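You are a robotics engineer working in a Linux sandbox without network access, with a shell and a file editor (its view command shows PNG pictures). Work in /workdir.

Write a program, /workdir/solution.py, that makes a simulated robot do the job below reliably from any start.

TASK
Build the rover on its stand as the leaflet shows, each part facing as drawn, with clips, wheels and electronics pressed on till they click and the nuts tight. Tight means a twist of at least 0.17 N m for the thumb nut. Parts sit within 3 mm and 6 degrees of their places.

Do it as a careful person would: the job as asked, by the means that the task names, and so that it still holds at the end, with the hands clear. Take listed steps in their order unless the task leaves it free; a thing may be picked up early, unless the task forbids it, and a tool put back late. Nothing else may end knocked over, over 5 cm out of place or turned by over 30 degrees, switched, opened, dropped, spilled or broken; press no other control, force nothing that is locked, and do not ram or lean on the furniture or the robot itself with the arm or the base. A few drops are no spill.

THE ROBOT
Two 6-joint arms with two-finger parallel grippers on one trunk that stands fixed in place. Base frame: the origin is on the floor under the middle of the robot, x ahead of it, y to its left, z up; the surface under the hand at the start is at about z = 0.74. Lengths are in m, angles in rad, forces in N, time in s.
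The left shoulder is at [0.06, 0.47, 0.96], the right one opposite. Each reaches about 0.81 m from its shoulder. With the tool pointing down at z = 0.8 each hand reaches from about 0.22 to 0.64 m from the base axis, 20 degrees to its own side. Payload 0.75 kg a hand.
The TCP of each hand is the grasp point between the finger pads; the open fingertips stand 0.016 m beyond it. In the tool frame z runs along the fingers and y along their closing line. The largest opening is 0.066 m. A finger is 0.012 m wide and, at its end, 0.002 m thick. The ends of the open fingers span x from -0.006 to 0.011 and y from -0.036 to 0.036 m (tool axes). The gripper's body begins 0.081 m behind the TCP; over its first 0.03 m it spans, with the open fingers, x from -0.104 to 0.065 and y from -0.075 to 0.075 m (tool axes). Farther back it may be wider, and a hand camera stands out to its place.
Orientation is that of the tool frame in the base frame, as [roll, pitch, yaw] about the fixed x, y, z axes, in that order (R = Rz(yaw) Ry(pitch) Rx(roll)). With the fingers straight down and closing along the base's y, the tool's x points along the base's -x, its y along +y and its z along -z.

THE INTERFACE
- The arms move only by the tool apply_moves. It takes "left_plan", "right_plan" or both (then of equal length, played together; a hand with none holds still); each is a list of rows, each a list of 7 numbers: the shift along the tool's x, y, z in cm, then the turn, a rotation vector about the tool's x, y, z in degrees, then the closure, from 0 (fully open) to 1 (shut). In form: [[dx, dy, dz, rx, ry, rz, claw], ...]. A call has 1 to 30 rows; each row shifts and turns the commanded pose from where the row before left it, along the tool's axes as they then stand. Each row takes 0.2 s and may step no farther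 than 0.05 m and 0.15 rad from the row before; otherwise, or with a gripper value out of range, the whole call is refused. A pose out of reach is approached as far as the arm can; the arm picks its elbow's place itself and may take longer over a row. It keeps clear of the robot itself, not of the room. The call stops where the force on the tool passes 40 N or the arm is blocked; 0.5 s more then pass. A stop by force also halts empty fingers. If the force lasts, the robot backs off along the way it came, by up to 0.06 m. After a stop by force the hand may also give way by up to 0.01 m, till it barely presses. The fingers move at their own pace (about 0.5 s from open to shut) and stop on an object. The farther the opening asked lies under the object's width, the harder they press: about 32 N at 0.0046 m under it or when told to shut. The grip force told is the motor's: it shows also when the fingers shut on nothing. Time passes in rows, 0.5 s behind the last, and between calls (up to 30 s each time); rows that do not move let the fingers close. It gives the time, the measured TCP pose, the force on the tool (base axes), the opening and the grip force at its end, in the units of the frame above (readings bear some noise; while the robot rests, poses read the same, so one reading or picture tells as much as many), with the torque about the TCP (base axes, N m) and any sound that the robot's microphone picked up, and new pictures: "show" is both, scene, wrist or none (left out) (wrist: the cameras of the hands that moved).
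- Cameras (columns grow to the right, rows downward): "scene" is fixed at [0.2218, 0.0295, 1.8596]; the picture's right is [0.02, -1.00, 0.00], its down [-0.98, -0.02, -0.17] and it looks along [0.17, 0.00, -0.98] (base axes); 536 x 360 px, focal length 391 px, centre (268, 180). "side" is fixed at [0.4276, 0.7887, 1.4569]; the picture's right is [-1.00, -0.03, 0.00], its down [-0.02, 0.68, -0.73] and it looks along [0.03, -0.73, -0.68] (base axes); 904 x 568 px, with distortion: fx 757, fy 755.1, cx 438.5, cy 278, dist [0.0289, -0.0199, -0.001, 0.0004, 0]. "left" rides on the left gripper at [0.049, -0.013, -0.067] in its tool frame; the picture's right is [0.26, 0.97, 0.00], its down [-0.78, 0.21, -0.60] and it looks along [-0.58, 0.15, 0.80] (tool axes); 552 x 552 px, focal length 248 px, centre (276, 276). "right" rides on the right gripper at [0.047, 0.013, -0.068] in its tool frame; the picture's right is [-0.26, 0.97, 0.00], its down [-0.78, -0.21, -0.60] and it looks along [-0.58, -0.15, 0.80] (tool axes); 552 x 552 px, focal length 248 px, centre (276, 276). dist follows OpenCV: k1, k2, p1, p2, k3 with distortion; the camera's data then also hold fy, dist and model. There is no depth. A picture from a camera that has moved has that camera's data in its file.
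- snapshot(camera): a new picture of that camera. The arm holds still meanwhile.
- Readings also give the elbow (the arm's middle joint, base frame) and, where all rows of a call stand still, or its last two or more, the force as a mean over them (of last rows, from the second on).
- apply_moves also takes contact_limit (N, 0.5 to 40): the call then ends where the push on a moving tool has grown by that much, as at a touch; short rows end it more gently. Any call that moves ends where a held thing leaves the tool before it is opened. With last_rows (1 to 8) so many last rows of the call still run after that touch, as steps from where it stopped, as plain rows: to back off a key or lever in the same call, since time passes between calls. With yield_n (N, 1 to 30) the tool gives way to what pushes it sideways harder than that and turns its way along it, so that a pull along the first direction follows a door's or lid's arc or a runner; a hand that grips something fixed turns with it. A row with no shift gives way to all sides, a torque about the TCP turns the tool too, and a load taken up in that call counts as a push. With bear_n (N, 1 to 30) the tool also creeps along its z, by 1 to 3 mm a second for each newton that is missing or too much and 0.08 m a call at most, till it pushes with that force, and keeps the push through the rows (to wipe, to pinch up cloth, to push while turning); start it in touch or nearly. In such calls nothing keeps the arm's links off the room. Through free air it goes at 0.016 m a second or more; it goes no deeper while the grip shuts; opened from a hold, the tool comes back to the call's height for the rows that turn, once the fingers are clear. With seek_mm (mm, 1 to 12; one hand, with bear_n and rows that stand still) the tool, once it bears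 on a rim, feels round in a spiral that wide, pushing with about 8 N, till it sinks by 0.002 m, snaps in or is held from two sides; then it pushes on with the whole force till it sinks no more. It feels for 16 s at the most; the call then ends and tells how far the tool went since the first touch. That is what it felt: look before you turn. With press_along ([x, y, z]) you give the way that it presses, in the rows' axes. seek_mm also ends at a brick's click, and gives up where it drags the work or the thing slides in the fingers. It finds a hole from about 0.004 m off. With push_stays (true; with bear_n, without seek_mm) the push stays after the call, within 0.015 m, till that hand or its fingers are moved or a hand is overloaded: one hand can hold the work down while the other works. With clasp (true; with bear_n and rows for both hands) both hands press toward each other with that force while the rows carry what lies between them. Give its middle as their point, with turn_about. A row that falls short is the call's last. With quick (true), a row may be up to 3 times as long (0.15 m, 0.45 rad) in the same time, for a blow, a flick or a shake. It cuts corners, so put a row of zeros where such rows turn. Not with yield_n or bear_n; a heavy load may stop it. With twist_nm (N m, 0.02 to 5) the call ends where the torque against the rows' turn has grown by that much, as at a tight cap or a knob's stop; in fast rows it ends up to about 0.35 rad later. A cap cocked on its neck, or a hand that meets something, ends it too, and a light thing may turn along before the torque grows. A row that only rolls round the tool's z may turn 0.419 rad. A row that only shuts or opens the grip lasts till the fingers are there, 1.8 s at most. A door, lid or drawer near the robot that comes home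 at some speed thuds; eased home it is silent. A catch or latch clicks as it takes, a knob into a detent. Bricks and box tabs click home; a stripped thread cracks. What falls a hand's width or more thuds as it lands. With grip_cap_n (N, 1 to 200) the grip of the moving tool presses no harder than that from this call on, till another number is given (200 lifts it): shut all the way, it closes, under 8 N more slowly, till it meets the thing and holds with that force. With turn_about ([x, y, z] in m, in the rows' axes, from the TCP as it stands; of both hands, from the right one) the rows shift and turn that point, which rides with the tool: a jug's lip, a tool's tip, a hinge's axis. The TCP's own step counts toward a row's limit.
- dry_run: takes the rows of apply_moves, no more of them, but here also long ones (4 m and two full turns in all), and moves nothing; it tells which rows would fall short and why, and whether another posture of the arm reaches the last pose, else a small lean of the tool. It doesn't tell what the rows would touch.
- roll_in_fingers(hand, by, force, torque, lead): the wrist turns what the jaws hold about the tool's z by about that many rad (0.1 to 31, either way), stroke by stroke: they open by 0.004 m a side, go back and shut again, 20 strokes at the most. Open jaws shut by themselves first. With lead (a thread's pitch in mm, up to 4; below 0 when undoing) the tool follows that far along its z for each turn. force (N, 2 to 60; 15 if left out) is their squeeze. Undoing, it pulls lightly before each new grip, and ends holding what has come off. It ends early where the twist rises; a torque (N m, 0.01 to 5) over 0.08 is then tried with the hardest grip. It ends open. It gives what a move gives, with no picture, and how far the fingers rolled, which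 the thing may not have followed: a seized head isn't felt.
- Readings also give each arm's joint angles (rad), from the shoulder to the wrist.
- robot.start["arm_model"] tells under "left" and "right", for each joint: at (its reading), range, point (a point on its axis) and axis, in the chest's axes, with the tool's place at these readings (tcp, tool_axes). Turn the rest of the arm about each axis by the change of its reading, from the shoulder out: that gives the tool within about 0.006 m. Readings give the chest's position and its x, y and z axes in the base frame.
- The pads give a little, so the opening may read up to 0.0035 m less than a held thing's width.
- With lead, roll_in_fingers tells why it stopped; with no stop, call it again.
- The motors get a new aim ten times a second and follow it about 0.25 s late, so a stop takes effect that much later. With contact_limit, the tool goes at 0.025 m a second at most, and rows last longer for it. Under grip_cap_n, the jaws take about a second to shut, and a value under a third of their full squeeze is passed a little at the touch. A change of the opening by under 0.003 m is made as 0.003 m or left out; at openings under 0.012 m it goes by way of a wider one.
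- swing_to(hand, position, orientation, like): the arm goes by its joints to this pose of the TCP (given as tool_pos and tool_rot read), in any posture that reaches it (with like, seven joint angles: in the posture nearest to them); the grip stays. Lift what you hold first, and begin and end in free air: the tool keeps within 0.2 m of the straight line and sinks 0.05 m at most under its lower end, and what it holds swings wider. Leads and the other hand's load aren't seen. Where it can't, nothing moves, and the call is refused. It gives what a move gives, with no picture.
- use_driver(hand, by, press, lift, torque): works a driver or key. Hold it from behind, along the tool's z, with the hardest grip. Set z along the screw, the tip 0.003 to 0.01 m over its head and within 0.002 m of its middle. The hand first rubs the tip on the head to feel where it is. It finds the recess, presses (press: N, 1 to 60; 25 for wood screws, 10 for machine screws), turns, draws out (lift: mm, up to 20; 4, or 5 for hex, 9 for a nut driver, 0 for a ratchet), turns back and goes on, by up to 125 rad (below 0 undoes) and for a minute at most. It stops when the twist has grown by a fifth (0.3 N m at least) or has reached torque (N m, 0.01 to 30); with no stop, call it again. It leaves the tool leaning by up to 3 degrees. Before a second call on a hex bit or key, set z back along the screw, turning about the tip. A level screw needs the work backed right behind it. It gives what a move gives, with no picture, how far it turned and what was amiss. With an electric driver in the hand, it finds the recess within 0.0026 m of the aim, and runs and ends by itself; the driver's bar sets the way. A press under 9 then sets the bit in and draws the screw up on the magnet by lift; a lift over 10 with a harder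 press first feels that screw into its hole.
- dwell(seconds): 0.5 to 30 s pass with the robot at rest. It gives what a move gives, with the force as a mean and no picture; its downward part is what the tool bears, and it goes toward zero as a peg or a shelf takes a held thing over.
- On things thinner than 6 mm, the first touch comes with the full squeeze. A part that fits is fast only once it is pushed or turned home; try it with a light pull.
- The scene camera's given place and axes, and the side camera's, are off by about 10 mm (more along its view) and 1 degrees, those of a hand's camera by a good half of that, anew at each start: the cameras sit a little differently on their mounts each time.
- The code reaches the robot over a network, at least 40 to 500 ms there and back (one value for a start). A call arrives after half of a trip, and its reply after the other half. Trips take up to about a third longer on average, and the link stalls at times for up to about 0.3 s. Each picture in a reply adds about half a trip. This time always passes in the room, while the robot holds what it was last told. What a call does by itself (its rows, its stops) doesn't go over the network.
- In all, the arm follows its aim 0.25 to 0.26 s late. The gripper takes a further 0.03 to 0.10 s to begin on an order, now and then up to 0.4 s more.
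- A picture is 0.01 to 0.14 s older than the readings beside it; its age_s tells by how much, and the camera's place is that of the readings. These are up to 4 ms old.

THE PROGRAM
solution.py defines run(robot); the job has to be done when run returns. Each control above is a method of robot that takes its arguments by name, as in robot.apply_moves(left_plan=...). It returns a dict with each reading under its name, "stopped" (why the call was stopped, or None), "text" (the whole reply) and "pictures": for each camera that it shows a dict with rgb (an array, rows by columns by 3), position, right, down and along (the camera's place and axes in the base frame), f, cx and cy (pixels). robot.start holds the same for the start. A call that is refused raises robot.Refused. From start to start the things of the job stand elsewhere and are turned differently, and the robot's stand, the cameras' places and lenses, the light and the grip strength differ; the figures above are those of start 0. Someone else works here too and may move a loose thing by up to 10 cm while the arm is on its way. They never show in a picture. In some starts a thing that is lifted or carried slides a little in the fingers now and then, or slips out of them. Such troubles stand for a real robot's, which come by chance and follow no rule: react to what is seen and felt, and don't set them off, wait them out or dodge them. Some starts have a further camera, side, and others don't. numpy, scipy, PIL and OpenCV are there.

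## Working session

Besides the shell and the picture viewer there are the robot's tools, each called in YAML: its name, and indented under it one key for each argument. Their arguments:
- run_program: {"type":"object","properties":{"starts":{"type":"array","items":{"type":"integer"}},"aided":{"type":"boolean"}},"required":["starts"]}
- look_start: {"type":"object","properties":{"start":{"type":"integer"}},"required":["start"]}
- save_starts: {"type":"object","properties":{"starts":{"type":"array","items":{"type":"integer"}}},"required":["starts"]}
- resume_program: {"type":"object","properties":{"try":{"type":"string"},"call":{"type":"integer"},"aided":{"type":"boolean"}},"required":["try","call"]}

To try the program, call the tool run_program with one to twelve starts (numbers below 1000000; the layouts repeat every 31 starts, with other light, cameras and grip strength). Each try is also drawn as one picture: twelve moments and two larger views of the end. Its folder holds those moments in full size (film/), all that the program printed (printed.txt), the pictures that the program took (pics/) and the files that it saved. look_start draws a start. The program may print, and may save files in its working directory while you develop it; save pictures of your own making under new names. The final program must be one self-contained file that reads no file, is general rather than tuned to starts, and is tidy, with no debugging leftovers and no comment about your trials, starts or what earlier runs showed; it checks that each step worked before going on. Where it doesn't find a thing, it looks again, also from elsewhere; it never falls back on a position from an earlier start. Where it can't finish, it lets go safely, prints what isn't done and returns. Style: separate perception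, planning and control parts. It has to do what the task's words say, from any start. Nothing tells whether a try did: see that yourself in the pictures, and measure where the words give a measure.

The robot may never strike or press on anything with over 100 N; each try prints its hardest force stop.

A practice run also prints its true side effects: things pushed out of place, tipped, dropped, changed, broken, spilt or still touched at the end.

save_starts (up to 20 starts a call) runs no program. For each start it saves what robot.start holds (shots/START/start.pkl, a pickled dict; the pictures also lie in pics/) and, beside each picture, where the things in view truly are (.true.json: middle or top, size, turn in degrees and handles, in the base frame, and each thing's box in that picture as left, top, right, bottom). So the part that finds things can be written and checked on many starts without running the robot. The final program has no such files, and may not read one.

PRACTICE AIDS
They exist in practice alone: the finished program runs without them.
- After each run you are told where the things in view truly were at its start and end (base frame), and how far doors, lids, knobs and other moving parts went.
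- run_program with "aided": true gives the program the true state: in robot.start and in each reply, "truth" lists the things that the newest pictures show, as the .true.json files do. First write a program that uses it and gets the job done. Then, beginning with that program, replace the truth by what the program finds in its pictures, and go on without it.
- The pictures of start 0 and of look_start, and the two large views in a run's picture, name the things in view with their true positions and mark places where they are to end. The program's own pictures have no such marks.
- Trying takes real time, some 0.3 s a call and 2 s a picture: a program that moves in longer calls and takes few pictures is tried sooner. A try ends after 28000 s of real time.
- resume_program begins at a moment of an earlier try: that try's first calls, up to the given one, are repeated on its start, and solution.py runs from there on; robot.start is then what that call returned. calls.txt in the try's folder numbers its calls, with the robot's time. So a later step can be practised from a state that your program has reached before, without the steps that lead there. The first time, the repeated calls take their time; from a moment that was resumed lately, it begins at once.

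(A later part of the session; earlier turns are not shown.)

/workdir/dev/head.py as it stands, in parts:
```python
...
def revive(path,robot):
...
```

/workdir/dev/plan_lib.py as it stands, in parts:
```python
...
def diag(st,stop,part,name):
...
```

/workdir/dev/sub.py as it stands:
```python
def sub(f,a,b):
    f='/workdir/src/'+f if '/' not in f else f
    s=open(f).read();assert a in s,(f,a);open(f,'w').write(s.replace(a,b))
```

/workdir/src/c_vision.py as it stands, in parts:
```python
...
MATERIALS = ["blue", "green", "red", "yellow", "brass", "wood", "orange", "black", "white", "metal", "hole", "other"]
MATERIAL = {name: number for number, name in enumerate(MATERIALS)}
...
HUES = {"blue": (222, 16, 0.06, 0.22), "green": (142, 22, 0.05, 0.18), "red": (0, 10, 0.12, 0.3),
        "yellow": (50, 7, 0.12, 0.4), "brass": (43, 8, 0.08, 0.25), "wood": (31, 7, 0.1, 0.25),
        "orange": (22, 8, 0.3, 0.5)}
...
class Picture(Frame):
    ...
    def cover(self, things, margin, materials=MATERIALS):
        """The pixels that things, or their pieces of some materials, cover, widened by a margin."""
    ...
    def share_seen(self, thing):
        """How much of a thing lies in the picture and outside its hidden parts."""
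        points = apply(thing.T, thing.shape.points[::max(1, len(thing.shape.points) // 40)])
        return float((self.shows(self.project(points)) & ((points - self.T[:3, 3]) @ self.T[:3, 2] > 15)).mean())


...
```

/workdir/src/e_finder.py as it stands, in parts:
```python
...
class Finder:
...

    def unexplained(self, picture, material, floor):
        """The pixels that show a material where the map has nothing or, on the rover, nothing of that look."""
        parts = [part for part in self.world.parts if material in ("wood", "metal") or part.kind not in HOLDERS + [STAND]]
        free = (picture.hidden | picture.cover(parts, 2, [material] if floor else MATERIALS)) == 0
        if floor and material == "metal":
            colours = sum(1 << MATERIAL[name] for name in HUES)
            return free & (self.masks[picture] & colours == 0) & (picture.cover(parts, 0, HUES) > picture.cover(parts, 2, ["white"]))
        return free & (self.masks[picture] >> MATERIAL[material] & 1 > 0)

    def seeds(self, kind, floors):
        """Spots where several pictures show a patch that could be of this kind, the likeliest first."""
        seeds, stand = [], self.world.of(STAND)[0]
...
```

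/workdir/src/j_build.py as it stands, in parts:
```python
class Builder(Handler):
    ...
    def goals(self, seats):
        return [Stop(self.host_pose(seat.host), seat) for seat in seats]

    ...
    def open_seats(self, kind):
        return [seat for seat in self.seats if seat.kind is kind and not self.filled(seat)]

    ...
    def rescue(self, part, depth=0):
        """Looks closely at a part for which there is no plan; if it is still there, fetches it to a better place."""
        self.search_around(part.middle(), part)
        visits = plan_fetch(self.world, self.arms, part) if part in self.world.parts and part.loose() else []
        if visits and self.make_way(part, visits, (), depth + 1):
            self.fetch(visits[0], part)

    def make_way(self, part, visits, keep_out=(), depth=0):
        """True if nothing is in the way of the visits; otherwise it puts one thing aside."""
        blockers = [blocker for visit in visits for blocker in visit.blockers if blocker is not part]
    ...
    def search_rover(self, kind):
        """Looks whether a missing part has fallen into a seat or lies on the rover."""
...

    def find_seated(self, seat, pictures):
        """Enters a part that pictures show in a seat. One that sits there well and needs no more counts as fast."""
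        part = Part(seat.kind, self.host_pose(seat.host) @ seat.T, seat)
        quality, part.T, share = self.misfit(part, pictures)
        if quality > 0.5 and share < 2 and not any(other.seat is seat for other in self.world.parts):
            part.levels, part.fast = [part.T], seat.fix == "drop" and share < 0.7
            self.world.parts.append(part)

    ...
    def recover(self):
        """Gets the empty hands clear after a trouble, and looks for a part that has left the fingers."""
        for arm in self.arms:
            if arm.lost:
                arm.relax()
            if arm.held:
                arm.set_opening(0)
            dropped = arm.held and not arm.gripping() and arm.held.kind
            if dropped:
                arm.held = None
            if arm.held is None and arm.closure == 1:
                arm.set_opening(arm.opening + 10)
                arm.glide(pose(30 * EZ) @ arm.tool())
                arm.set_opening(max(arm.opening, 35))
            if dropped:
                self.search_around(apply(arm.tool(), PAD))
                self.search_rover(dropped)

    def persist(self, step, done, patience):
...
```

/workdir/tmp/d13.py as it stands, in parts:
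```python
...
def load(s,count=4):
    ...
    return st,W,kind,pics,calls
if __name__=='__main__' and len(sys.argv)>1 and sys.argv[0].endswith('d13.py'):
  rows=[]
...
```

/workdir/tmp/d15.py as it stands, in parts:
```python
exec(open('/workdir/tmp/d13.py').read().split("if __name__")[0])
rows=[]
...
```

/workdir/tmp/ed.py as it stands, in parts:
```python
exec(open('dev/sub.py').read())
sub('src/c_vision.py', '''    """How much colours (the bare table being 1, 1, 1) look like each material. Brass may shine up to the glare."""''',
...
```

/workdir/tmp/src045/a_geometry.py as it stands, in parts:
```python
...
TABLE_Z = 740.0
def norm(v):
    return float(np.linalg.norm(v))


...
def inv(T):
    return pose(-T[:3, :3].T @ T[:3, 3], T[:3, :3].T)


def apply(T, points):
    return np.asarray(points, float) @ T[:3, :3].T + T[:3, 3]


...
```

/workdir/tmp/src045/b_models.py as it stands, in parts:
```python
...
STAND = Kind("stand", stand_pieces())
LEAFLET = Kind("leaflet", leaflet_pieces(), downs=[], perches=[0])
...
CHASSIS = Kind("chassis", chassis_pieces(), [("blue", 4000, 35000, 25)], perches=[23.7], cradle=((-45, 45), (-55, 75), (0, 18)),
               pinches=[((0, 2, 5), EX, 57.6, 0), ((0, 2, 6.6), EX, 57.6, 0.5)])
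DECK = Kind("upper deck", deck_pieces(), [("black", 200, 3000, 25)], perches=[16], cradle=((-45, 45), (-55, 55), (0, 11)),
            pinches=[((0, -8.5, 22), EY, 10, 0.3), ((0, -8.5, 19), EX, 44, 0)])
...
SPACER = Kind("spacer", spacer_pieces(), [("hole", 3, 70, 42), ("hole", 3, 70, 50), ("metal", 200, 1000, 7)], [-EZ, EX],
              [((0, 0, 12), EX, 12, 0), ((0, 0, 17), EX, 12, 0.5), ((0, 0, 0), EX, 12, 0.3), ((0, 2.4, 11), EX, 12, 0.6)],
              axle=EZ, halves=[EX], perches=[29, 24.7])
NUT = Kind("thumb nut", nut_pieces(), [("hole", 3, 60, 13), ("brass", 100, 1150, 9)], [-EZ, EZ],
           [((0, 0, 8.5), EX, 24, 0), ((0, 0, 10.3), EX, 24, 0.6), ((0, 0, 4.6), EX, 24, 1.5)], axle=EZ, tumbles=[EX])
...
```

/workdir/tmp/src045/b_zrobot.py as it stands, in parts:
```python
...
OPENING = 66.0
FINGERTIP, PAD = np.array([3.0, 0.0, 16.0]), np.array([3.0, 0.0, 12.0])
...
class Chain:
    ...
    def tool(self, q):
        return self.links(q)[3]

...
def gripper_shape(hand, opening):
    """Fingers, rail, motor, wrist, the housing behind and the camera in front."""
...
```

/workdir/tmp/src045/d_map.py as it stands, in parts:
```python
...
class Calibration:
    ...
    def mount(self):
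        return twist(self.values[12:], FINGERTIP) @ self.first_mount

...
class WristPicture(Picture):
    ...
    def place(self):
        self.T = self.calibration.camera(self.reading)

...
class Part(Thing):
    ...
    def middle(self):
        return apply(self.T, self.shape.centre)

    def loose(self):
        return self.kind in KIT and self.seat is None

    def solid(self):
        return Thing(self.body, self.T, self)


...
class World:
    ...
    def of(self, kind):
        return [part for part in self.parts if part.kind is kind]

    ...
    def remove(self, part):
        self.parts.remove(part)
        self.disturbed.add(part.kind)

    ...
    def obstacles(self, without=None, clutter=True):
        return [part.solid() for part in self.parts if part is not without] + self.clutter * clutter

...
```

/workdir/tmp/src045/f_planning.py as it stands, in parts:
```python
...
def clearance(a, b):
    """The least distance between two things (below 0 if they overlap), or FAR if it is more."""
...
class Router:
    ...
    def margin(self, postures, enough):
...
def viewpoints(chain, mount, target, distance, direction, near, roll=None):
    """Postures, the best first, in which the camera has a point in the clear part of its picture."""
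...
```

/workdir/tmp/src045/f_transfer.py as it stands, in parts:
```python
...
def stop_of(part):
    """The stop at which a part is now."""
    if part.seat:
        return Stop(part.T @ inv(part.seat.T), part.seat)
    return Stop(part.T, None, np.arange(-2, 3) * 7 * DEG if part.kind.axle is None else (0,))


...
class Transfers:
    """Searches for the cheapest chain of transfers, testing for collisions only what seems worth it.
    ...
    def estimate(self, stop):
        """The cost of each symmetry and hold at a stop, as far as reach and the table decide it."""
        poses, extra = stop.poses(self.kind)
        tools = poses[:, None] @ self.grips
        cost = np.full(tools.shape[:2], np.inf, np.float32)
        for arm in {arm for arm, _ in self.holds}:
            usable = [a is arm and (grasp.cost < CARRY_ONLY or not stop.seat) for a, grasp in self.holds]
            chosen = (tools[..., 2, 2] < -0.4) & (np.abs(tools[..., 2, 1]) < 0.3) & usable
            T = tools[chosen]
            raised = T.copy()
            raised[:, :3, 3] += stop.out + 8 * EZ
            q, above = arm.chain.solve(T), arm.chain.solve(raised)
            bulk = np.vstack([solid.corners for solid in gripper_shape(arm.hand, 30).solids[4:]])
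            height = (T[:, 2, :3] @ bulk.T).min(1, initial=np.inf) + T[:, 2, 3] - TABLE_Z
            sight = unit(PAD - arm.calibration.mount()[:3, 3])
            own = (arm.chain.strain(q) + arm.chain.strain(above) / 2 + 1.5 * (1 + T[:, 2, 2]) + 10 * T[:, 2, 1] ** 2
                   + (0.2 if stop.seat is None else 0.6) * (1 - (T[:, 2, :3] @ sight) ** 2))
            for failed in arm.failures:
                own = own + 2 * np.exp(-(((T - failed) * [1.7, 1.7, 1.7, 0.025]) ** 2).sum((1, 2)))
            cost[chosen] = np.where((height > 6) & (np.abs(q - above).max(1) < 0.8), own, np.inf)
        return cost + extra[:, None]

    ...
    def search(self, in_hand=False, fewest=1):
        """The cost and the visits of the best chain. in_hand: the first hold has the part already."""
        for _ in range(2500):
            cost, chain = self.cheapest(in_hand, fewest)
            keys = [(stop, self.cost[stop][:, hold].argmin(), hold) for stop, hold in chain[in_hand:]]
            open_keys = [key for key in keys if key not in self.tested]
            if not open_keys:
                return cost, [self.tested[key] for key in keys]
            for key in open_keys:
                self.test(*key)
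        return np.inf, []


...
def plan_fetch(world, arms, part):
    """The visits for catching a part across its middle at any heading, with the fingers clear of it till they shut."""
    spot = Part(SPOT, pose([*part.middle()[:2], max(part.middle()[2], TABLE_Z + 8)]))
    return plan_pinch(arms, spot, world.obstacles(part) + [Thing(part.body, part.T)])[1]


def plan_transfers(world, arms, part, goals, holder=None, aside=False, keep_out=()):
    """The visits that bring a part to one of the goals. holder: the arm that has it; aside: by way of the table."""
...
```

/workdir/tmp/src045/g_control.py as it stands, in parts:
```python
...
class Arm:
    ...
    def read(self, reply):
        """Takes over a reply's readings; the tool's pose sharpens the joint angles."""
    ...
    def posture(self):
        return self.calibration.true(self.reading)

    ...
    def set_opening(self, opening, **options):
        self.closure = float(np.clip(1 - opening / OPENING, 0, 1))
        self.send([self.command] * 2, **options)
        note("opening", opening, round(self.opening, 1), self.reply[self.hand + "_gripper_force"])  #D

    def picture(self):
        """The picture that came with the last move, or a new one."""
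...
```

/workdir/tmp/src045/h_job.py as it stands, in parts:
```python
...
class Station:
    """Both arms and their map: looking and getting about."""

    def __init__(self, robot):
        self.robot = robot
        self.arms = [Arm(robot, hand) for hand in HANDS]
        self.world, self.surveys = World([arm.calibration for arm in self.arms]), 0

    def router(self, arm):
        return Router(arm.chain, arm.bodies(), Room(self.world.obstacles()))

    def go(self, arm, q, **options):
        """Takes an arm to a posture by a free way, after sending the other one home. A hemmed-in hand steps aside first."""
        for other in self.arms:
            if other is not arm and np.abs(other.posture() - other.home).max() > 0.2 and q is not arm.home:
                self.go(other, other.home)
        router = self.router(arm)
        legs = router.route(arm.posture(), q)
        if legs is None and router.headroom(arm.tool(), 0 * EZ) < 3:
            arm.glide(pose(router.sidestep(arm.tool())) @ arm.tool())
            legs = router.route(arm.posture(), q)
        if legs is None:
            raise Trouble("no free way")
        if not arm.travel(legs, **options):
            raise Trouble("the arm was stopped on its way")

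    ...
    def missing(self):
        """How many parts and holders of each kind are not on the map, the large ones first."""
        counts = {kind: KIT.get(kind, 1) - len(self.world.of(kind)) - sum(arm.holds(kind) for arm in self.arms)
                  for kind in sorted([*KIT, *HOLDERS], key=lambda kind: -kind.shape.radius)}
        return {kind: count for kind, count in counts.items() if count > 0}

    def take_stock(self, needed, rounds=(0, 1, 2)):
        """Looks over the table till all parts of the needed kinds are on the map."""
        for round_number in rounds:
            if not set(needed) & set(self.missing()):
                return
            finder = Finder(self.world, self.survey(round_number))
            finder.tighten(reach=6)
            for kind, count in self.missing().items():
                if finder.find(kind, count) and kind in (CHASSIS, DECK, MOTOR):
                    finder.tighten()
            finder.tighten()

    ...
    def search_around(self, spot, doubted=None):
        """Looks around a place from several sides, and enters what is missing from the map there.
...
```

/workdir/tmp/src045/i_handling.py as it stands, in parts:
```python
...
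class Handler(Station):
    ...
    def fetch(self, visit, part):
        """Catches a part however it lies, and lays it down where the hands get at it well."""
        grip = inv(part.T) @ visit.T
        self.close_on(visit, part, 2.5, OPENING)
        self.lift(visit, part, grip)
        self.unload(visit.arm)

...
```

View /workdir/tmp/a.png

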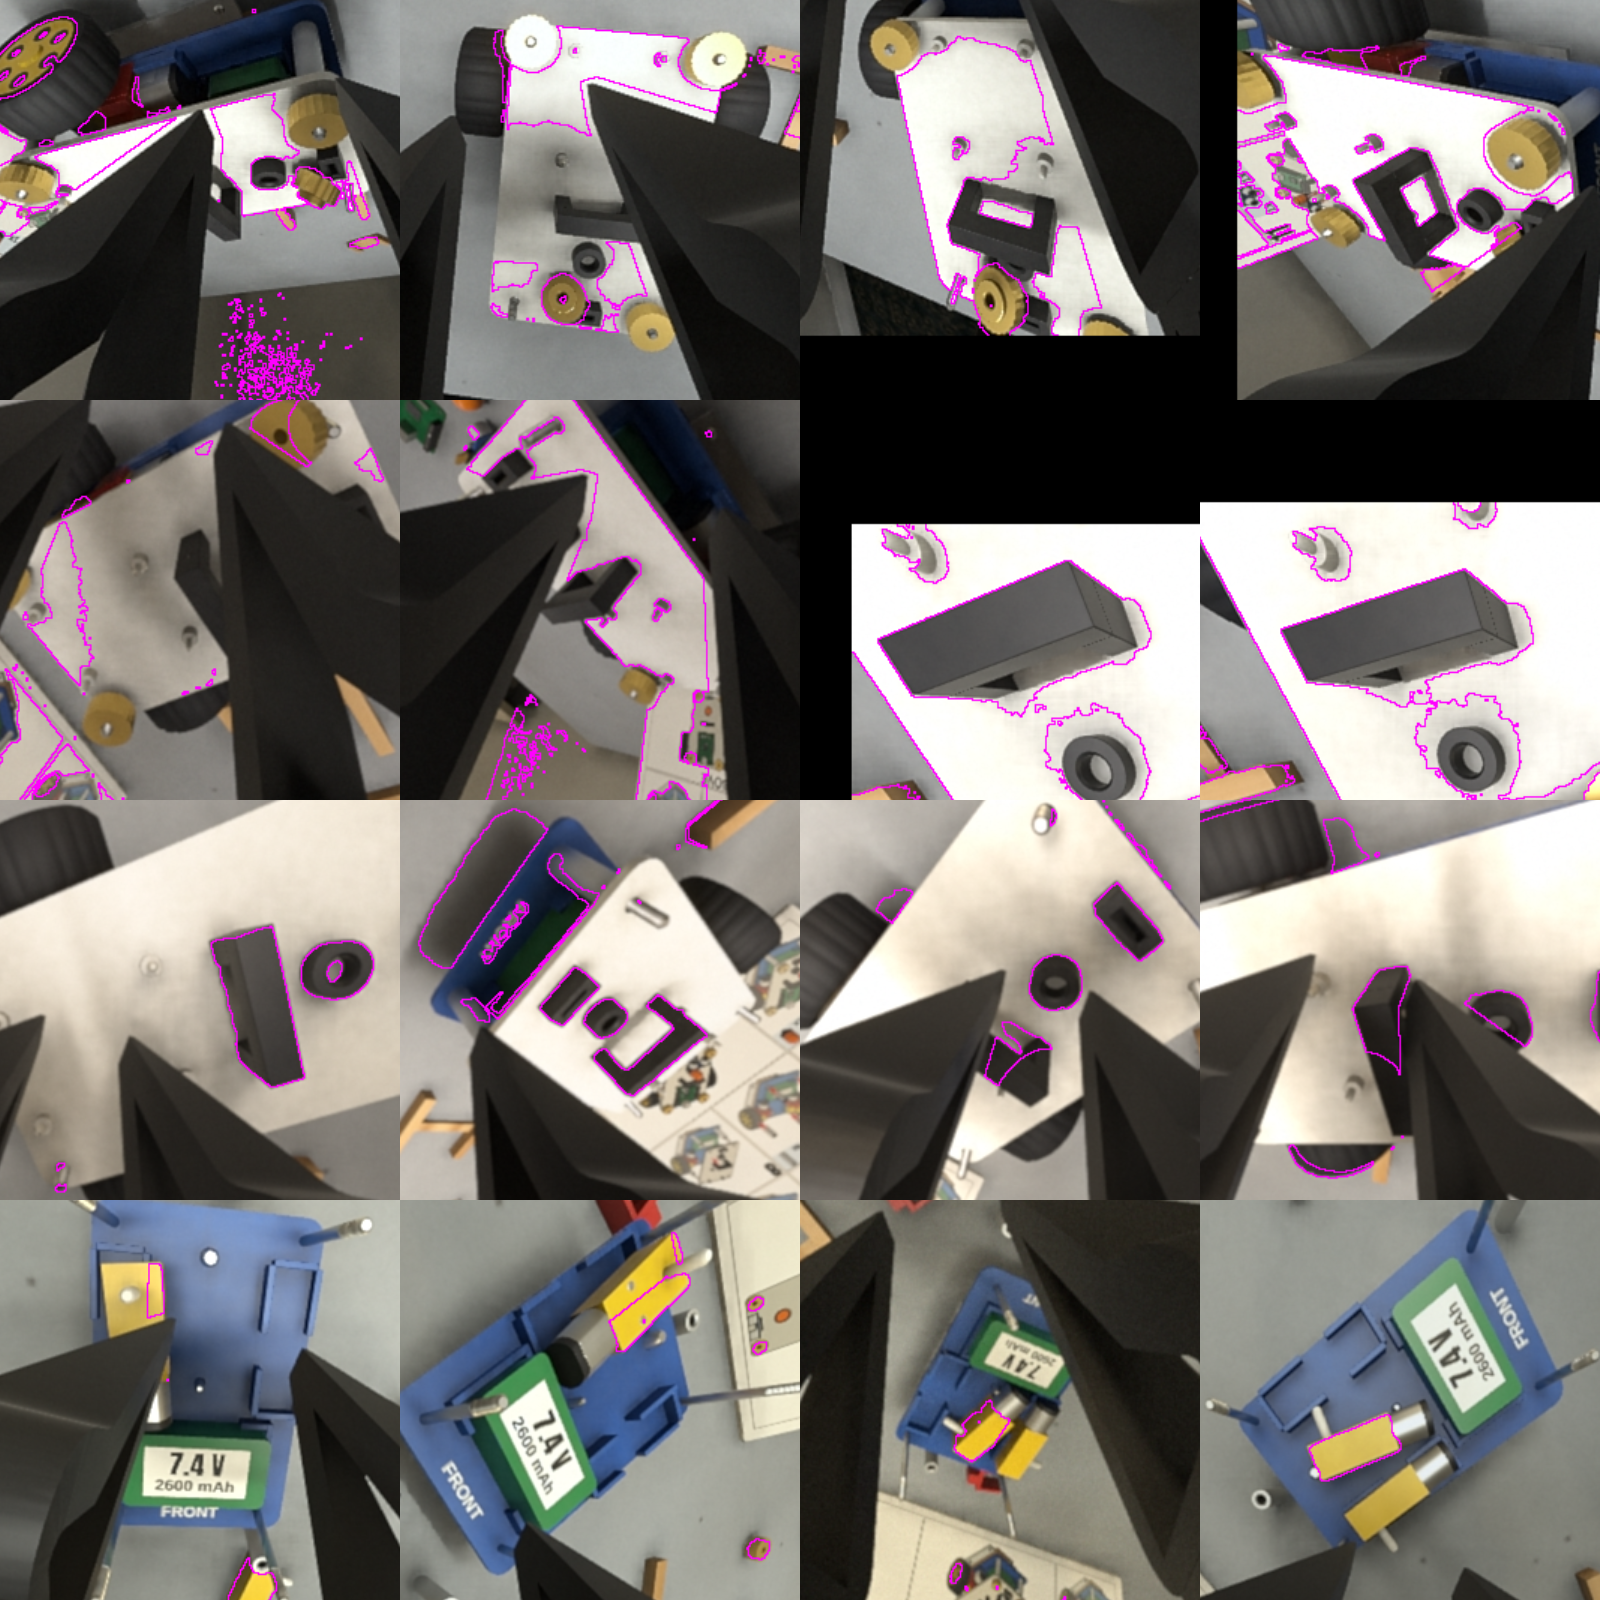

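```bash
cd /workdir && python3 - <<'E'
exec(open('dev/sub.py').read())
f='src/e_finder.py'
sub(f,'''        free = (picture.hidden | picture.cover(parts, 2, [material] if floor else MATERIALS)) == 0
        if floor and material == "metal":
            colours = sum(1 << MATERIAL[name] for name in HUES)
            return free & (self.masks[picture] & colours == 0) & (picture.cover(parts, 0, HUES) > picture.cover(parts, 2, ["white"]))
        return free & (self.masks[picture] >> MATERIAL[material] & 1 > 0)
''','''        free = (picture.hidden | picture.cover(parts, 2, [material] if floor else MATERIALS)) == 0
        if floor and material == "metal":
            coloured = picture.cover(parts, 0, HUES) > picture.cover(parts, 2, ["white", "black"])
            return free & coloured & ~self.shown(picture, "blue", "green", "red", "yellow")
        if floor and material == "brass":
            free &= ~self.shown(picture, "white")
        return free & self.shown(picture, material)
''')
sub(f,'''    def unexplained(self, picture, material, floor):''','''    def shown(self, picture, *materials):
        return self.masks[picture] & sum(1 << MATERIAL[material] for material in materials) > 0

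    def unexplained(self, picture, material, floor):''')
f='src/j_build.py'
sub(f,'''        if quality > 0.5 and share < 2 and not any(other.seat is seat for other in self.world.parts):
            part.levels, part.fast = [part.T], seat.fix == "drop" and share < 0.7
''','''        if quality > 0.33 and share < 2 and not any(other.seat is seat for other in self.world.parts):
            part.levels, part.fast = [part.T], seat.fix == "drop" and quality > 0.42 and share < 0.7
''')
sub(f,'''                self.search_around(apply(arm.tool(), PAD))
                self.search_rover(dropped)
''','''                self.search_dropped(dropped, apply(arm.tool(), PAD))
''')
sub(f,'''    def find_seated(self, seat, pictures):''','''    def search_dropped(self, kind, spot):
        """Looks for a part that has left the fingers over a place."""
        if norm((spot - self.world.of(STAND)[0].middle())[:2]) < 140:
            self.search_rover(kind)
        if kind in self.missing():
            self.search_around(spot)

    def find_seated(self, seat, pictures):''')
f='src/h_job.py'
sub(f,'''        router = self.router(arm)
        for way in (distance, max(distance, 190)):
            for q in viewpoints(arm.chain, arm.calibration.mount(), target, way, direction, arm.posture(), roll)[:60]:
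                if router.margin([q], 25) >= 25:
                    self.go(arm, q, still=2, show="wrist")
                    return arm.picture()
''','''        router, cramped = self.router(arm), arm.closure and not arm.held and distance > 170
        for way in (distance, max(distance, 190)):
            for q in viewpoints(arm.chain, arm.calibration.mount(), target, way, direction, arm.posture(), roll)[:60]:
                if router.margin([q], 25) >= 25:
                    self.go(arm, q, **({} if cramped else {"still": 2, "show": "wrist"}))
                    if cramped:
                        arm.set_opening(OPENING, show="wrist")
                    return arm.picture()
''')
E
cat > tmp/d14.py <<'E'
# search_rover's finder on recorded pictures that show the rover well
exec(open('/workdir/tmp/d13.py').read().split("if __name__")[0])
for s in map(int,sys.argv[1].split(',')):
    st,W,kind,pics,calls=load(s,60)
    if s==204: W.parts.remove([p for p in W.of(NUT) if st.seats.index(p.seat)==15][0])
    top=[p for p in W.of(CHASSIS)+W.of(DECK) if p.fast][-1]
    ok=sorted([(p.share_seen(top)/max(norm(p.T[:3,3]-top.middle()),200),k) for k,p in enumerate(pics) if (s!=204 or calls[k]<1325) and (s!=206 or calls[k]>325)])[::-1][:4]
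    chosen=[pics[k] for _,k in ok];print('=====',s,kind.name,[calls[k] for _,k in ok],[round(v*200,2) for v,_ in ok])
    it=iter(chosen);st.view=lambda *a,**k:next(it);before=set(W.parts);t=time.time();st.search_rover(kind);print('took',round(time.time()-t))
    for p in set(W.parts)-before:
        print('GOT',p.middle().round(1),p.T[2,:3].round(2),p.seat and st.seats.index(p.seat),p.fast)
        if not p.fast:
            if not plan_transfers(W,st.arms,p,st.goals([p.seat] if p.seat else st.open_seats(kind)[:1]))[1]: print('fetch',len(plan_fetch(W,st.arms,p)))
E
export OMP_NUM_THREADS=1 OPENBLAS_NUM_THREADS=1; (python3 tmp/d14.py 203,207 > tmp/o1.txt 2>&1 & python3 tmp/d14.py 204,206 > tmp/o2.txt 2>&1; wait); cat tmp/o1.txt tmp/o2.txt | cut -c1-200
```

```text
===== 203 thumb nut [1367, 1310, 1311, 1314] [0.76, 0.73, 0.72, 0.7]
[1858 0s cpu4] misfit thumb nut 4 0.13 [-0.09 -0.26 -0.55  0.16 -0.2   0.  ]
[1858 0s cpu7] examine thumb nut [598.2  -82.63  89.91] 3 [0.11 0.11 0.11 0.14 0.11 0.1 ]
[1858 0s cpu9] examine thumb nut [545.15 -82.38  89.91] 3 [0.09 0.08 0.08 0.05 0.03 0.03]
[1858 0s cpu12] examine thumb nut [ 532.83 -125.69   89.91] 3 [ 0.07  0.07  0.06 -0.    0.05  0.02]
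[1858 0s cpu14] examine thumb nut [459.73 -85.79  89.91] 3 [0.38 0.27 0.25 0.32 0.62 0.33 0.6  0.5  0.37]
[1858 0s cpu14] found thumb nut 0.62 [462.14 -86.2  842.29]
took 13
GOT [462.1 -86.2 842.3] [ 0.63 -0.09 -0.77] None False
[1858 0s cpu16] plan thumb nut 10.2 | r w24 [466. -85. 847.] tilt 21  | r w24 [361.  85. 752.] tilt 31  | l w24 [361.  85. 752.] tilt 50  | l w24 [449. -60. 830.] tilt 40 
===== 207 upper deck [639, 689, 688, 641] [0.98, 0.85, 0.8, 0.75]
[1163 0s cpu20] misfit upper deck 4 0.39 [-0.18 -1.22  1.16  0.47 -1.07 -0.  ]
took 2
GOT [478.8  93.1 842.1] [-0.01  0.02  1.  ] 12 False
[1163 0s cpu20] plan upper deck 3.3 | l w44 [479.  93. 830.] tilt 11  | l w44 [479.  94. 829.] tilt 10 
===== 204 thumb nut [1310, 1309, 1322, 1324] [0.61, 0.56, 0.49, 0.41]
[2385 0s cpu4] misfit thumb nut 4 0.12 [ 2.44 -0.54 -3.63  0.91  1.   -0.  ]
[2385 0s cpu4] misfit thumb nut 4 0.1 [-0.91  0.15 -1.    0.75 -0.1   0.  ]
[2385 0s cpu7] examine thumb nut [361.55   5.89 111.52] 3 [0.21 0.14 0.13 0.14 0.34 0.38 0.14 0.37 0.1 ]
[2385 0s cpu10] examine thumb nut [359.35   7.14  90.52] 3 [0.31 0.24 0.31 0.39 0.49 0.39 0.31]
[2385 0s cpu12] examine thumb nut [361.27   5.02 100.52] 3 [0.25 0.25 0.32 0.39 0.51 0.39 0.32]
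[2385 0s cpu12] found thumb nut 0.51 [364.26   4.93 838.97]
took 10
GOT [364.3   4.9 839. ] [-0.6   0.3   0.74] None False
[2385 0s cpu13] plan thumb nut 4.4 | r w24 [360.   7. 834.] tilt 27  | r w24 [353.  11. 830.] tilt 15 
===== 206 motor [341, 327, 342, 328] [0.73, 0.54, 0.53, 0.42]
[984 0s cpu16] misfit motor 4 0.12 [ 0.88 -0.01 -1.46 -0.04  1.99  1.02]
[984 0s cpu18] examine motor [460.1   51.55  43.8 ] 4 [0.64 0.54 0.41 0.57 0.47 0.39]
[984 0s cpu18] found motor 0.64 [447.85  46.68 795.38]
took 4
GOT [447.8  46.7 795.4] [-0.  0.  1.] None False
[984 0s cpu25] plan motor inf
fetch 0
```

```bash
cd /workdir && cat > tmp/d16.py <<'E'
exec(open('/workdir/dev/plan_lib.py').read())
for s,state,name in ((201,89,'spacer'),(209,1097,'thumb nut'),(200,442,'clip')):
    st=revive(f'/workdir/runs/045_start{s}/state{state}.pkl',None);W=st.world;S=W.of(STAND)[0]
    for p in W.parts:
        if p.kind.name==name and p.loose():
            near=sorted((round(clearance(p.solid(),o),1),o.part.kind.name if o.part else 'clutter') for o in W.obstacles(p))[:3]
            print(s,p.middle().round(),p.T[2,:3].round(2),'in stand',apply(inv(S.T),p.middle()).round(),(inv(S.T)@p.T)[:3,2].round(2),near)
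            if near[0][0]<15 or s==209:
                diag(st,stop_of(p),p,name);print('   fetch',len(plan_fetch(W,st.arms,p)))
E
python3 tmp/d16.py | cut -c1-900; sed -n '/DROPPED spacer/,$p' runs/045_start201/log.txt | cut -c1-160 | grep -v examine | head -14;  sed -n '/^\[939/,$p' runs/045_start209/log.txt | cut -c1-160 | grep -v examine | head -24
```

```text
201 [397. 133. 761.] [0. 0. 1.] in stand [-82. -24.  21.] [-0. -0.  1.] [(30.0, 'battery'), (30.0, 'beacon'), (30.0, 'board')]
201 [321. 425. 761.] [-0.  0.  1.] in stand [-374.  -98.   19.] [-0. -0.  1.] [(30.0, 'battery'), (30.0, 'beacon'), (30.0, 'board')]
201 [315. 121. 761.] [0. 0. 1.] in stand [ -70. -106.   20.] [-0. -0.  1.] [(30.0, 'battery'), (30.0, 'beacon'), (30.0, 'board')]
201 [433. -26. 746.] [-1.  0. -0.] in stand [78. 11.  6.] [-0.95  0.31 -0.  ] [(9.0, 'stand'), (10.0, 'clip'), (30.0, 'battery')]
    spacer [433. -26. 746.] up [-1.  0. -0.] lw12t-40:stand,table/stand lw12t-30:stand,table/stand lw12t-20:OK3 lw12t-10:OK3 lw12t10:OK2 lw12t20:OK2 lw12t30:stand,table/table lw12t40:stand,table/clip,stand,table lw12t50:stand,table/clip,stand,table rw12t-40:clip,deck ,table/table rw12t-30:OK1 rw12t-20:OK2 rw12t-10:OK7 rw12t0:OK10 rw12t10:OK7 rw12t20:OK3 rw12t30:OK2 rw12t40:clip,deck ,table/clip,table rw12t50:deck ,table/table
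   fetch 2
209 [ 653. -225.  747.] [ 0. -0. -1.] in stand [174. 225.   6.] [-0. -0. -1.] [(9.2, 'leaflet'), (30.0, 'battery'), (30.0, 'beacon')]
    thumb nut [ 653. -225.  753.] up [ 0. -0. -1.] rw24t-40:leafl,table/leafl rw24t-30:leafl,table/leafl rw24t-20:leafl,table/leafl rw24t20:leafl,table/leafl rw24t30:leafl,table/leafl rw24t40:leafl,table/leafl rw24t50:leafl,table/leafl
   fetch 0
200 [825. 320. 753.] [-1. -0. -0.] in stand [-371.  404.   16.] [ 0.09 -1.   -0.01] [(30.0, 'battery'), (30.0, 'beacon'), (30.0, 'board')]
[55 218s cpu67] DROPPED spacer 11 of 27 at [389. -34. 828.]
[55 218s cpu67] TROUBLE the arm was stopped on its way
[56 219s cpu67] opening 0 0.0 25.5
[57 221s cpu67] opening 10.0 10.1 0.1
[59 224s cpu67] opening 35 34.9 0.0
[63 240s cpu71] found spacer 0.5 [435.45 -26.45 746.05]
[63 240s cpu85] plan spacer inf
[67 273s cpu89] found spacer 0.42 [435.33 -26.33 746.04]
[67 273s cpu90] TROUBLE there was no way to put the spacer aside
[67 273s cpu103] plan spacer inf
[71 307s cpu107] found spacer 0.45 [434.25 -26.12 745.76]
[71 307s cpu107] TROUBLE there was no way to put the spacer aside
[71 307s cpu120] plan spacer inf
[75 340s cpu124] found spacer 0.47 [433.18 -25.7  745.75]
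[939 2331s cpu302] HEARD thud
[939 2331s cpu302] DROPPED thumb nut 6 of 16 at [ 445. -158.  885.]
[939 2331s cpu302] TROUBLE the arm was stopped on its way
[940 2332s cpu302] opening 0 0.0 24.0
[941 2333s cpu302] opening 10.0 10.1 0.1
[943 2337s cpu302] opening 35 34.9 0.1
[947 2354s cpu304] found thumb nut 0.73 [ 532.99 -283.77  746.04]
[947 2354s cpu306] plan thumb nut 3.6 | r w24 [ 533. -284.  740.] tilt 10  | r w24 [357. -89. 830.] tilt 10 
[948 2358s cpu306] opening 35 34.9 0.2
[949 2362s cpu306] pinpoint thumb nut 0.93 0.4
[949 2362s cpu306] observe thumb:0.60(-1.7,-0.3,0.4) *thumb:0.86(-0.8,0.6,2.0) low [] local [0.12 0.06 0.03 0.33 0.14 0.29]
[950 2364s cpu306] observe thumb:0.62(-1.8,-0.1,0.9) *thumb:0.84(0.2,0.4,1.7) low [] local [ 0.16 -0.27 -0.56 -0.13 -0.12 -0.46]
[953 2369s cpu306] reached [-0.14 -0.56 -1.39]
[954 2370s cpu306] opening 0 22.7 30.9
[954 2370s cpu306] settle 0.83 [-0.06  0.48  0.38  1.08 -0.16 -5.05] pinch at [ 2.78 -0.32 13.16]
[955 2373s cpu306] load thumb nut 0.84 [-0.08 -0.04  0.18  0.01 -0.01  0.01] free [-0.23 -0.09  0.42  0.   -0.15  0.07] 0.85
[955 2373s cpu306] observe  low [] local [ 0.15 -0.25 -0.52 -0.12 -0.11 -0.42]
[956 2376s cpu307] load thumb nut 0.78 [-0.04 -0.01  0.09 -0.02  0.   -0.01] free [-0.12 -0.05  0.26 -0.04 -0.04 -0.05] 0.78
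[956 2376s cpu307] observe *chass:0.64(-0.4,0.6,-0.2) wheel:0.92(-0.2,0.3,-0.1) wheel:0.96(-1.0,-0.3,-0.4) upper:0.78(-0.1,0.4,-0.3) low [] local [ 0.23  0.14 -
[958 2380s cpu307] load thumb nut 0.82 [-0.07 -0.02  0.09 -0.   -0.03  0.02] free [-0.18 -0.04  0.23 -0.04 -0.23  0.14] 0.82
[958 2380s cpu307] observe *chass:0.75(-0.4,0.3,0.1) wheel:0.91(0.1,0.1,-0.2) wheel:0.96(-1.1,-0.6,-0.3) upper:0.77(0.1,0.2,-0.4) low [('clip', 0.35)] local [ 0
[960 2383s cpu307] before [  0.78   1.23 -17.14] [ 0.34 -0.28  0.14]
[961 2384s cpu307] load thumb nut 0.82 [-0.07 -0.02  0.11 -0.   -0.    0.01] free [-0.18 -0.06  0.3  -0.02 -0.09  0.08] 0.82
[961 2384s cpu308] observe *chass:0.73(-0.6,0.2,-0.2) clip:0.41(-1.1,1.0,-0.5) wheel:0.90(-0.3,0.1,-0.2) wheel:0.93(-1.3,-0.7,-0.1) upper:0.70(-0.2,0.2,-0.5) lo
```

```bash
cd /workdir && cat > tmp/d17.py <<'E'
exec(open('/workdir/dev/plan_lib.py').read())
st=revive('/workdir/runs/045_start209/state1097.pkl',None);W=st.world
p=[p for p in W.of(NUT) if p.loose()][0];L=W.of(LEAFLET)[0];print(apply(inv(L.T),p.middle()),L.T[:3,3],L.T[:2,0])
st=revive('/workdir/runs/045_start201/state89.pkl',None);W=st.world
p=[p for p in W.of(SPACER) if abs(p.T[2,2])<.5][0]
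src=open('/workdir/src/f_transfer.py').read()
_s=Transfers.search
def search(self,*a):
    t=time.time();r=_s(self,*a);print('search',len(self.stops),len(self.tested),round(time.time()-t,1),r[0],collections.Counter(k[0] for k in self.tested).most_common(6));return r
Transfers.search=search
plan_transfers(W,st.arms,p,st.goals(st.open_seats(SPACER)),aside=True)
E
python3 tmp/d17.py | cut -c1-400; grep -E "TROUBLE|plan thumb|found thumb" runs/045_start209/log.txt | sed -n '/^\[7[0-9][0-9]/,$p' | cut -c1-200 | head -20
```

```text
[  33.23 -211.4     6.71] [611.89 -14.6  740.  ] [1.   0.04]
search 195 3824 2.4 inf [(np.int64(0), 150), (np.int64(10), 59), (np.int64(38), 58), (np.int64(19), 58), (np.int64(29), 57), (np.int64(190), 57)]
search 271 3991 3.1 inf [(np.int64(0), 150), (np.int64(10), 59), (np.int64(19), 57), (np.int64(38), 55), (np.int64(2), 55), (np.int64(57), 54)]
[89 0s cpu9] plan spacer inf
[708 1852s cpu281] plan thumb nut 3.9 | r w24 [ 618. -351.  740.] tilt 20  | r w24 [502.  -7. 830.] tilt 20 
[718 1873s cpu282] TROUBLE the arm was stopped on its way
[726 1898s cpu287] found thumb nut 0.55 [ 654.29 -223.73  743.73]
[726 1898s cpu291] plan thumb nut inf
[726 1898s cpu291] plan thumb nut 4.0 | r w24 [ 461. -411.  740.] tilt 20  | r w24 [502.  -7. 830.] tilt 20 
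[929 2310s cpu301] plan thumb nut 3.6 | r w24 [ 572. -438.  740.] tilt 10  | r w24 [357. -89. 830.] tilt 10 
[939 2331s cpu302] TROUBLE the arm was stopped on its way
[947 2354s cpu304] found thumb nut 0.73 [ 532.99 -283.77  746.04]
[947 2354s cpu306] plan thumb nut 3.6 | r w24 [ 533. -284.  740.] tilt 10  | r w24 [357. -89. 830.] tilt 10 
[1066 2641s cpu317] plan thumb nut inf
[1071 2663s cpu319] TROUBLE no thumb nut could be brought to its seat
[1071 2663s cpu322] plan thumb nut inf
[1075 2684s cpu325] TROUBLE no thumb nut could be brought to its seat
[1075 2684s cpu327] plan thumb nut inf
[1079 2704s cpu330] TROUBLE no thumb nut could be brought to its seat
[1079 2704s cpu333] plan thumb nut inf
[1083 2725s cpu336] TROUBLE no thumb nut could be brought to its seat
[1083 2725s cpu339] plan thumb nut inf
[1087 2747s cpu342] TROUBLE no thumb nut could be brought to its seat
[1087 2747s cpu345] plan thumb nut inf
```

```bash
cd /workdir && python3 - <<'E'
exec(open('dev/sub.py').read())
sub('src/f_transfer.py','for _ in range(2500):','for _ in range(12000):')
sub('src/j_build.py','''        self.search_around(part.middle(), part)
        visits = plan_fetch(self.world, self.arms, part) if part in self.world.parts and part.loose() else []
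        if visits and self.make_way(part, visits, (), depth + 1):
            self.fetch(visits[0], part)
''','''        self.search_around(part.middle(), part)
        for found in self.world.of(part.kind):
            if norm(found.middle() - part.middle()) < 10:
                visits = plan_fetch(self.world, self.arms, found)
                if visits and self.make_way(found, visits, (), depth + 1):
                    self.fetch(visits[0], found)
''')
E
python3 tmp/d17.py | cut -c1-400
```

```text
[  33.23 -211.4     6.71] [611.89 -14.6  740.  ] [1.   0.04]
search 195 10803 7.6 9.350618168223084 [(np.int64(0), 178), (np.int64(10), 176), (np.int64(19), 173), (np.int64(11), 172), (np.int64(21), 170), (np.int64(38), 169)]
[89 0s cpu9] plan spacer 9.4 | r w12 [433. -26. 746.] tilt 5  | r w12 [ 310. -135.  746.] tilt 6  | r w12 [ 310. -135.  746.] tilt 45  | r w12 [495.   9. 805.] tilt 45 
```

```bash
cd /workdir && python3 - <<'E'
exec(open('dev/sub.py').read())
sub('src/j_build.py','''            if norm(found.middle() - part.middle()) < 10:''','''            if found.loose() and norm(found.middle() - part.middle()) < 10:''')
sub('src/f_transfer.py','''            bulk = np.vstack([solid.corners for solid in gripper_shape(arm.hand, 30).solids[4:]])
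            height = (T[:, 2, :3] @ bulk.T).min(1, initial=np.inf) + T[:, 2, 3] - TABLE_Z
''','''            lows = [(T[:, 2, :3] @ solid.corners.T).min(1) + T[:, 2, 3] - TABLE_Z for solid in gripper_shape(arm.hand, 21).solids]
            clear = (np.min(lows[:4], axis=0) > 0.7) & (np.min(lows[4:], axis=0) > 6)
''')
sub('src/f_transfer.py','''np.where((height > 6) & (np.abs''','''np.where(clear & (np.abs''')
sub('src/h_job.py','''            if not set(needed) & set(self.missing()):
                return''','''            if not set(needed) & set(self.missing()) or self.surveys >= self.MOST_SURVEYS:
                return''')
sub('src/h_job.py','''    """Both arms and their map: looking and getting about."""
''','''    """Both arms and their map: looking and getting about."""

    MOST_SURVEYS = 15
''')
E
python3 tmp/d17.py | cut -c1-300; grep -n "def gripper_shape" -A22 src/b_zrobot.py; grep -H "HEARD.*pop" runs/04[0-5]_*/log.txt | cut -c1-120; cat tmp/par.sh
```

```text
[  33.23 -211.4     6.71] [611.89 -14.6  740.  ] [1.   0.04]
search 195 1256 1.7 9.356627190732196 [(np.int64(0), 35), (np.int64(10), 17), (np.int64(11), 16), (np.int64(69), 16), (np.int64(158), 15), (np.int64(2), 15)]
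[89 0s cpu3] plan spacer 9.4 | r w12 [433. -26. 746.] tilt 5  | r w12 [245.  15. 746.] tilt 6  | l w12 [245.  15. 746.] tilt 40  | l w12 [350.  89. 805.] tilt 50 
99:def gripper_shape(hand, opening):
100-    """Fingers, rail, motor, wrist, the housing behind and the camera in front."""
101-    camera = -15 if hand == "left" else 15
102-    body = [box((-24, 24), (-78, 78), (-102, -70)), box((-38, 30), (-30, 30), (-225, -100)),
103-            np.vstack([box((-109,), (-26, 26), (-120, -86)), box((-36,), (-26, 26), (-145, -100))]),
104-            np.vstack([box((43, 70), (camera - 15, camera + 15), (-95, -64)),
105-                       box((22,), (camera - 7, camera + 7), (-90, -76))])]
106-    return Shape(finger_pieces(opening) + finger_root_pieces(opening) + [(corners, "black") for corners in body], 5)
107-
108-
109-@functools.lru_cache(maxsize=None)
110-def limb_shape():
111-    """Upper arm or forearm, from the joint at its root, in short lengths."""
112-    return Shape([(rod(42, (z, z + 40), sides=8), "black") for z in range(-20, 280, 40)], 50)
113-
114-
115-def trunk_shape():
116-    """The platform that carries the arms, and their feet."""
117-    feet = [(rod(105, (800, 990), (60, 470 * k)), "black") for k in SIDES]
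118-    return Shape(feet + [(box((-100, 182), (-680, 680), (760, 845)), "black")], 20)
runs/040_start31/log.txt:[383 954s cpu128] HEARD pop, pop
runs/042_start68/log.txt:[366 926s cpu112] HEARD pop
#!/bin/bash
# par.sh "S list" args : plan_all on two cores
export OMP_NUM_THREADS=1 OPENBLAS_NUM_THREADS=1; cd /workdir; l="$1"; shift
echo $l | tr ' ' '\n' | xargs -P2 -I{} sh -c "python3 dev/plan_all.py {} $* > tmp/pl{}.txt 2>&1"; for s in $l; do cat tmp/pl$s.txt; done
```

```bash
cd /workdir && grep -n "def finger_pieces" -A8 src/b_zrobot.py | head -12; grep -B12 -A14 "HEARD pop" runs/042_start68/log.txt | grep -v -E "observe|load " | cut -c1-170; tail -3 runs/042_start68/printed.txt | cut -c1-300; (tmp/par.sh "0 2 7 17" 2>&1 | cut -c1-220 | tail -24)
```

```text
76:def finger_pieces(opening, margin=0.0):
77-    """The tapering ends of both fingers, in the tool's frame."""
78-    wider = margin * np.array([-1, 1])
79-    return [(np.vstack([box((-2, 8) + wider, k * (opening / 2 + np.array([0.15, 1.75]) + wider), (16 + margin,)),
80-                        box((-18.6, 17.7) + 2 * wider, k * (opening / 2 + np.array([4.5, 22.2]) + 2 * wider), (-32,))]),
81-             "black") for k in SIDES]
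82-
83-
84-def finger_root_pieces(opening):
[362 918s cpu111] probe [-0.  0. -0.] 0.0 [  0.5    0.71 -58.15] [58.15] [-2.09  0.69  2.95]
[363 920s cpu111] advance [  0.07   2.33 -50.1 ] [50.1] [ 1.88 -1.17  4.14]
[364 922s cpu111] SLIP [-0.92  0.02 -0.76  0.29 -3.42  0.2 ] 0.71 0.75 2.9877609616212975
[364 922s cpu112] advance [  1.06   1.53 -41.75] [41.75] [-4.19  2.5   2.78]
[365 924s cpu112] advance [  0.71   3.87 -37.  ] [37.01] [ 1.86 -1.32  7.24]
[366 926s cpu112] HEARD pop
[366 926s cpu112] advance [ -1.65   4.75 -31.81] [31.81] [-4.28  2.92  3.91]
[371 936s cpu113] before [  1.06  -0.5  -63.25] [ 0.07 -0.06 -0.03]
[372 937s cpu113] probe [-0.45  0.78 -0.  ] 0.0 [  0.39  -0.87 -56.84] [56.84] [ 1.61 -1.02  3.42]
[373 940s cpu113] advance [  0.79   0.46 -49.  ] [49.] [ 2.01 -1.99  3.96]
Trouble: no spacer could be brought to its seat
Trouble: no spacer could be brought to its seat
Not done: spacer, upper deck, thumb nut, thumb nut, thumb nut, thumb nut, board, beacon, sensor
===== 0 stand [528. 102.] missing ['thumb nut']
  35 transfers 27s: (attery lw38t10), (sensor rw45t50), (mb nut lw24t35), (spacer lw12t25), (clip lw27t0), (clip lw27t0), (sq lw55t10 4.2), (wheel rw26t0), (sq lw55t40 5.9), (r deck rw10t26), (st l6), (mb nut rw24t5), (s
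===== 2 stand [529. -50.] missing []
  36 transfers 20s: (r deck rw10t20), (clip lw27t20), (mb nut rw24t10), (motor rw19t5), (mb nut lw24t15), (attery lw38t30), (hassis lw58t10), (sq lw55t36 7.0), (sq rw55t15 4.3), (st r12), (st l6), (st r26), (st r18), (se
===== 7 stand [479.  -1.] missing []
  trouble there was no way to put the clip aside
  33 transfers 20s: (clip lw27t5), (FETCH clip rw38t45 True), (sensor rw45t30), (spacer lw12t30), (mb nut lw24t40), (clip rw27t0), (sq lw55t15 4.2), (sq rw55t15 4.2), (st r14), (st l9), (st r26), (st l26), (sensor rw42t4
===== 17 stand [520. -97.] missing ['deck rest', 'spacer']
  36 transfers 27s: (motor rw19t5), (r deck rw44t10), (mb nut rw24t10), (spacer rw12t10), (attery rw38t15), (hassis lw58t0), (clip lw27t0), (sq rw55t30 5.9), (wheel lw26t0), (sq rw55t10 4.2), (st r13), (st r6), (st r26),
```

```bash
cd /workdir && grep -H -E "STOPPED" runs/03[89]_*/log.txt runs/04[0-4]_*/log.txt | grep -v -E "torque grew|passed its limit" | cut -c1-230
```

```text
runs/038_start45/log.txt:[556 1398s cpu172] STOPPED right stopped in row 7 (right hand): the held thing left the tool; the commanded pose is now the measured one
runs/038_start45/log.txt:[635 1594s cpu205] STOPPED right stopped in row 6 (right hand): the held thing left the tool; the commanded pose is now the measured one
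runs/038_start46/log.txt:[348 957s cpu84] STOPPED right stopped in row 8 (right hand): the arm was blocked; the commanded pose is now the measured one
runs/038_start47/log.txt:[356 846s cpu98] STOPPED right stopped in row 6 (right hand): the arm was blocked; the commanded pose is now the measured one
runs/038_start47/log.txt:[357 848s cpu98] STOPPED right stopped in row 8 (right hand): the arm was blocked; the commanded pose is now the measured one
runs/038_start49/log.txt:[68 246s cpu57] STOPPED left stopped in row 5 (left hand): the held thing left the tool; the commanded pose is now the measured one
runs/038_start49/log.txt:[119 387s cpu66] STOPPED left stopped in row 10 (left hand): the held thing left the tool; the commanded pose is now the measured one
runs/040_start56/log.txt:[593 1536s cpu128] STOPPED left stopped in row 3 (left hand): the held thing left the tool; the commanded pose is now the measured one
runs/040_start61/log.txt:[99 386s cpu125] STOPPED left stopped in row 4 (left hand): the held thing left the tool; the commanded pose is now the measured one
runs/042_start66/log.txt:[463 1330s cpu104] STOPPED right stopped in row 7 (right hand): the held thing left the tool; the commanded pose is now the measured one
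runs/042_start75/log.txt:[159 531s cpu105] STOPPED left stopped in row 5 (left hand): the held thing left the tool; the commanded pose is now the measured one
runs/043_start104/log.txt:[388 1037s cpu144] STOPPED right stopped in row 11 (right hand): the held thing left the tool; the commanded pose is now the measured one
runs/043_start105/log.txt:[363 1004s cpu123] STOPPED right stopped in row 10 (right hand): the held thing left the tool; the commanded pose is now the measured one
runs/043_start116/log.txt:[163 504s cpu73] STOPPED right stopped in row 10 (right hand): the held thing left the tool; the commanded pose is now the measured one
runs/043_start93/log.txt:[506 1318s cpu144] STOPPED right stopped in row 25 (right hand): the held thing left the tool; the commanded pose is now the measured one
runs/043_start93/log.txt:[940 2126s cpu171] STOPPED left stopped in row 6 (left hand): the held thing left the tool; the commanded pose is now the measured one
```

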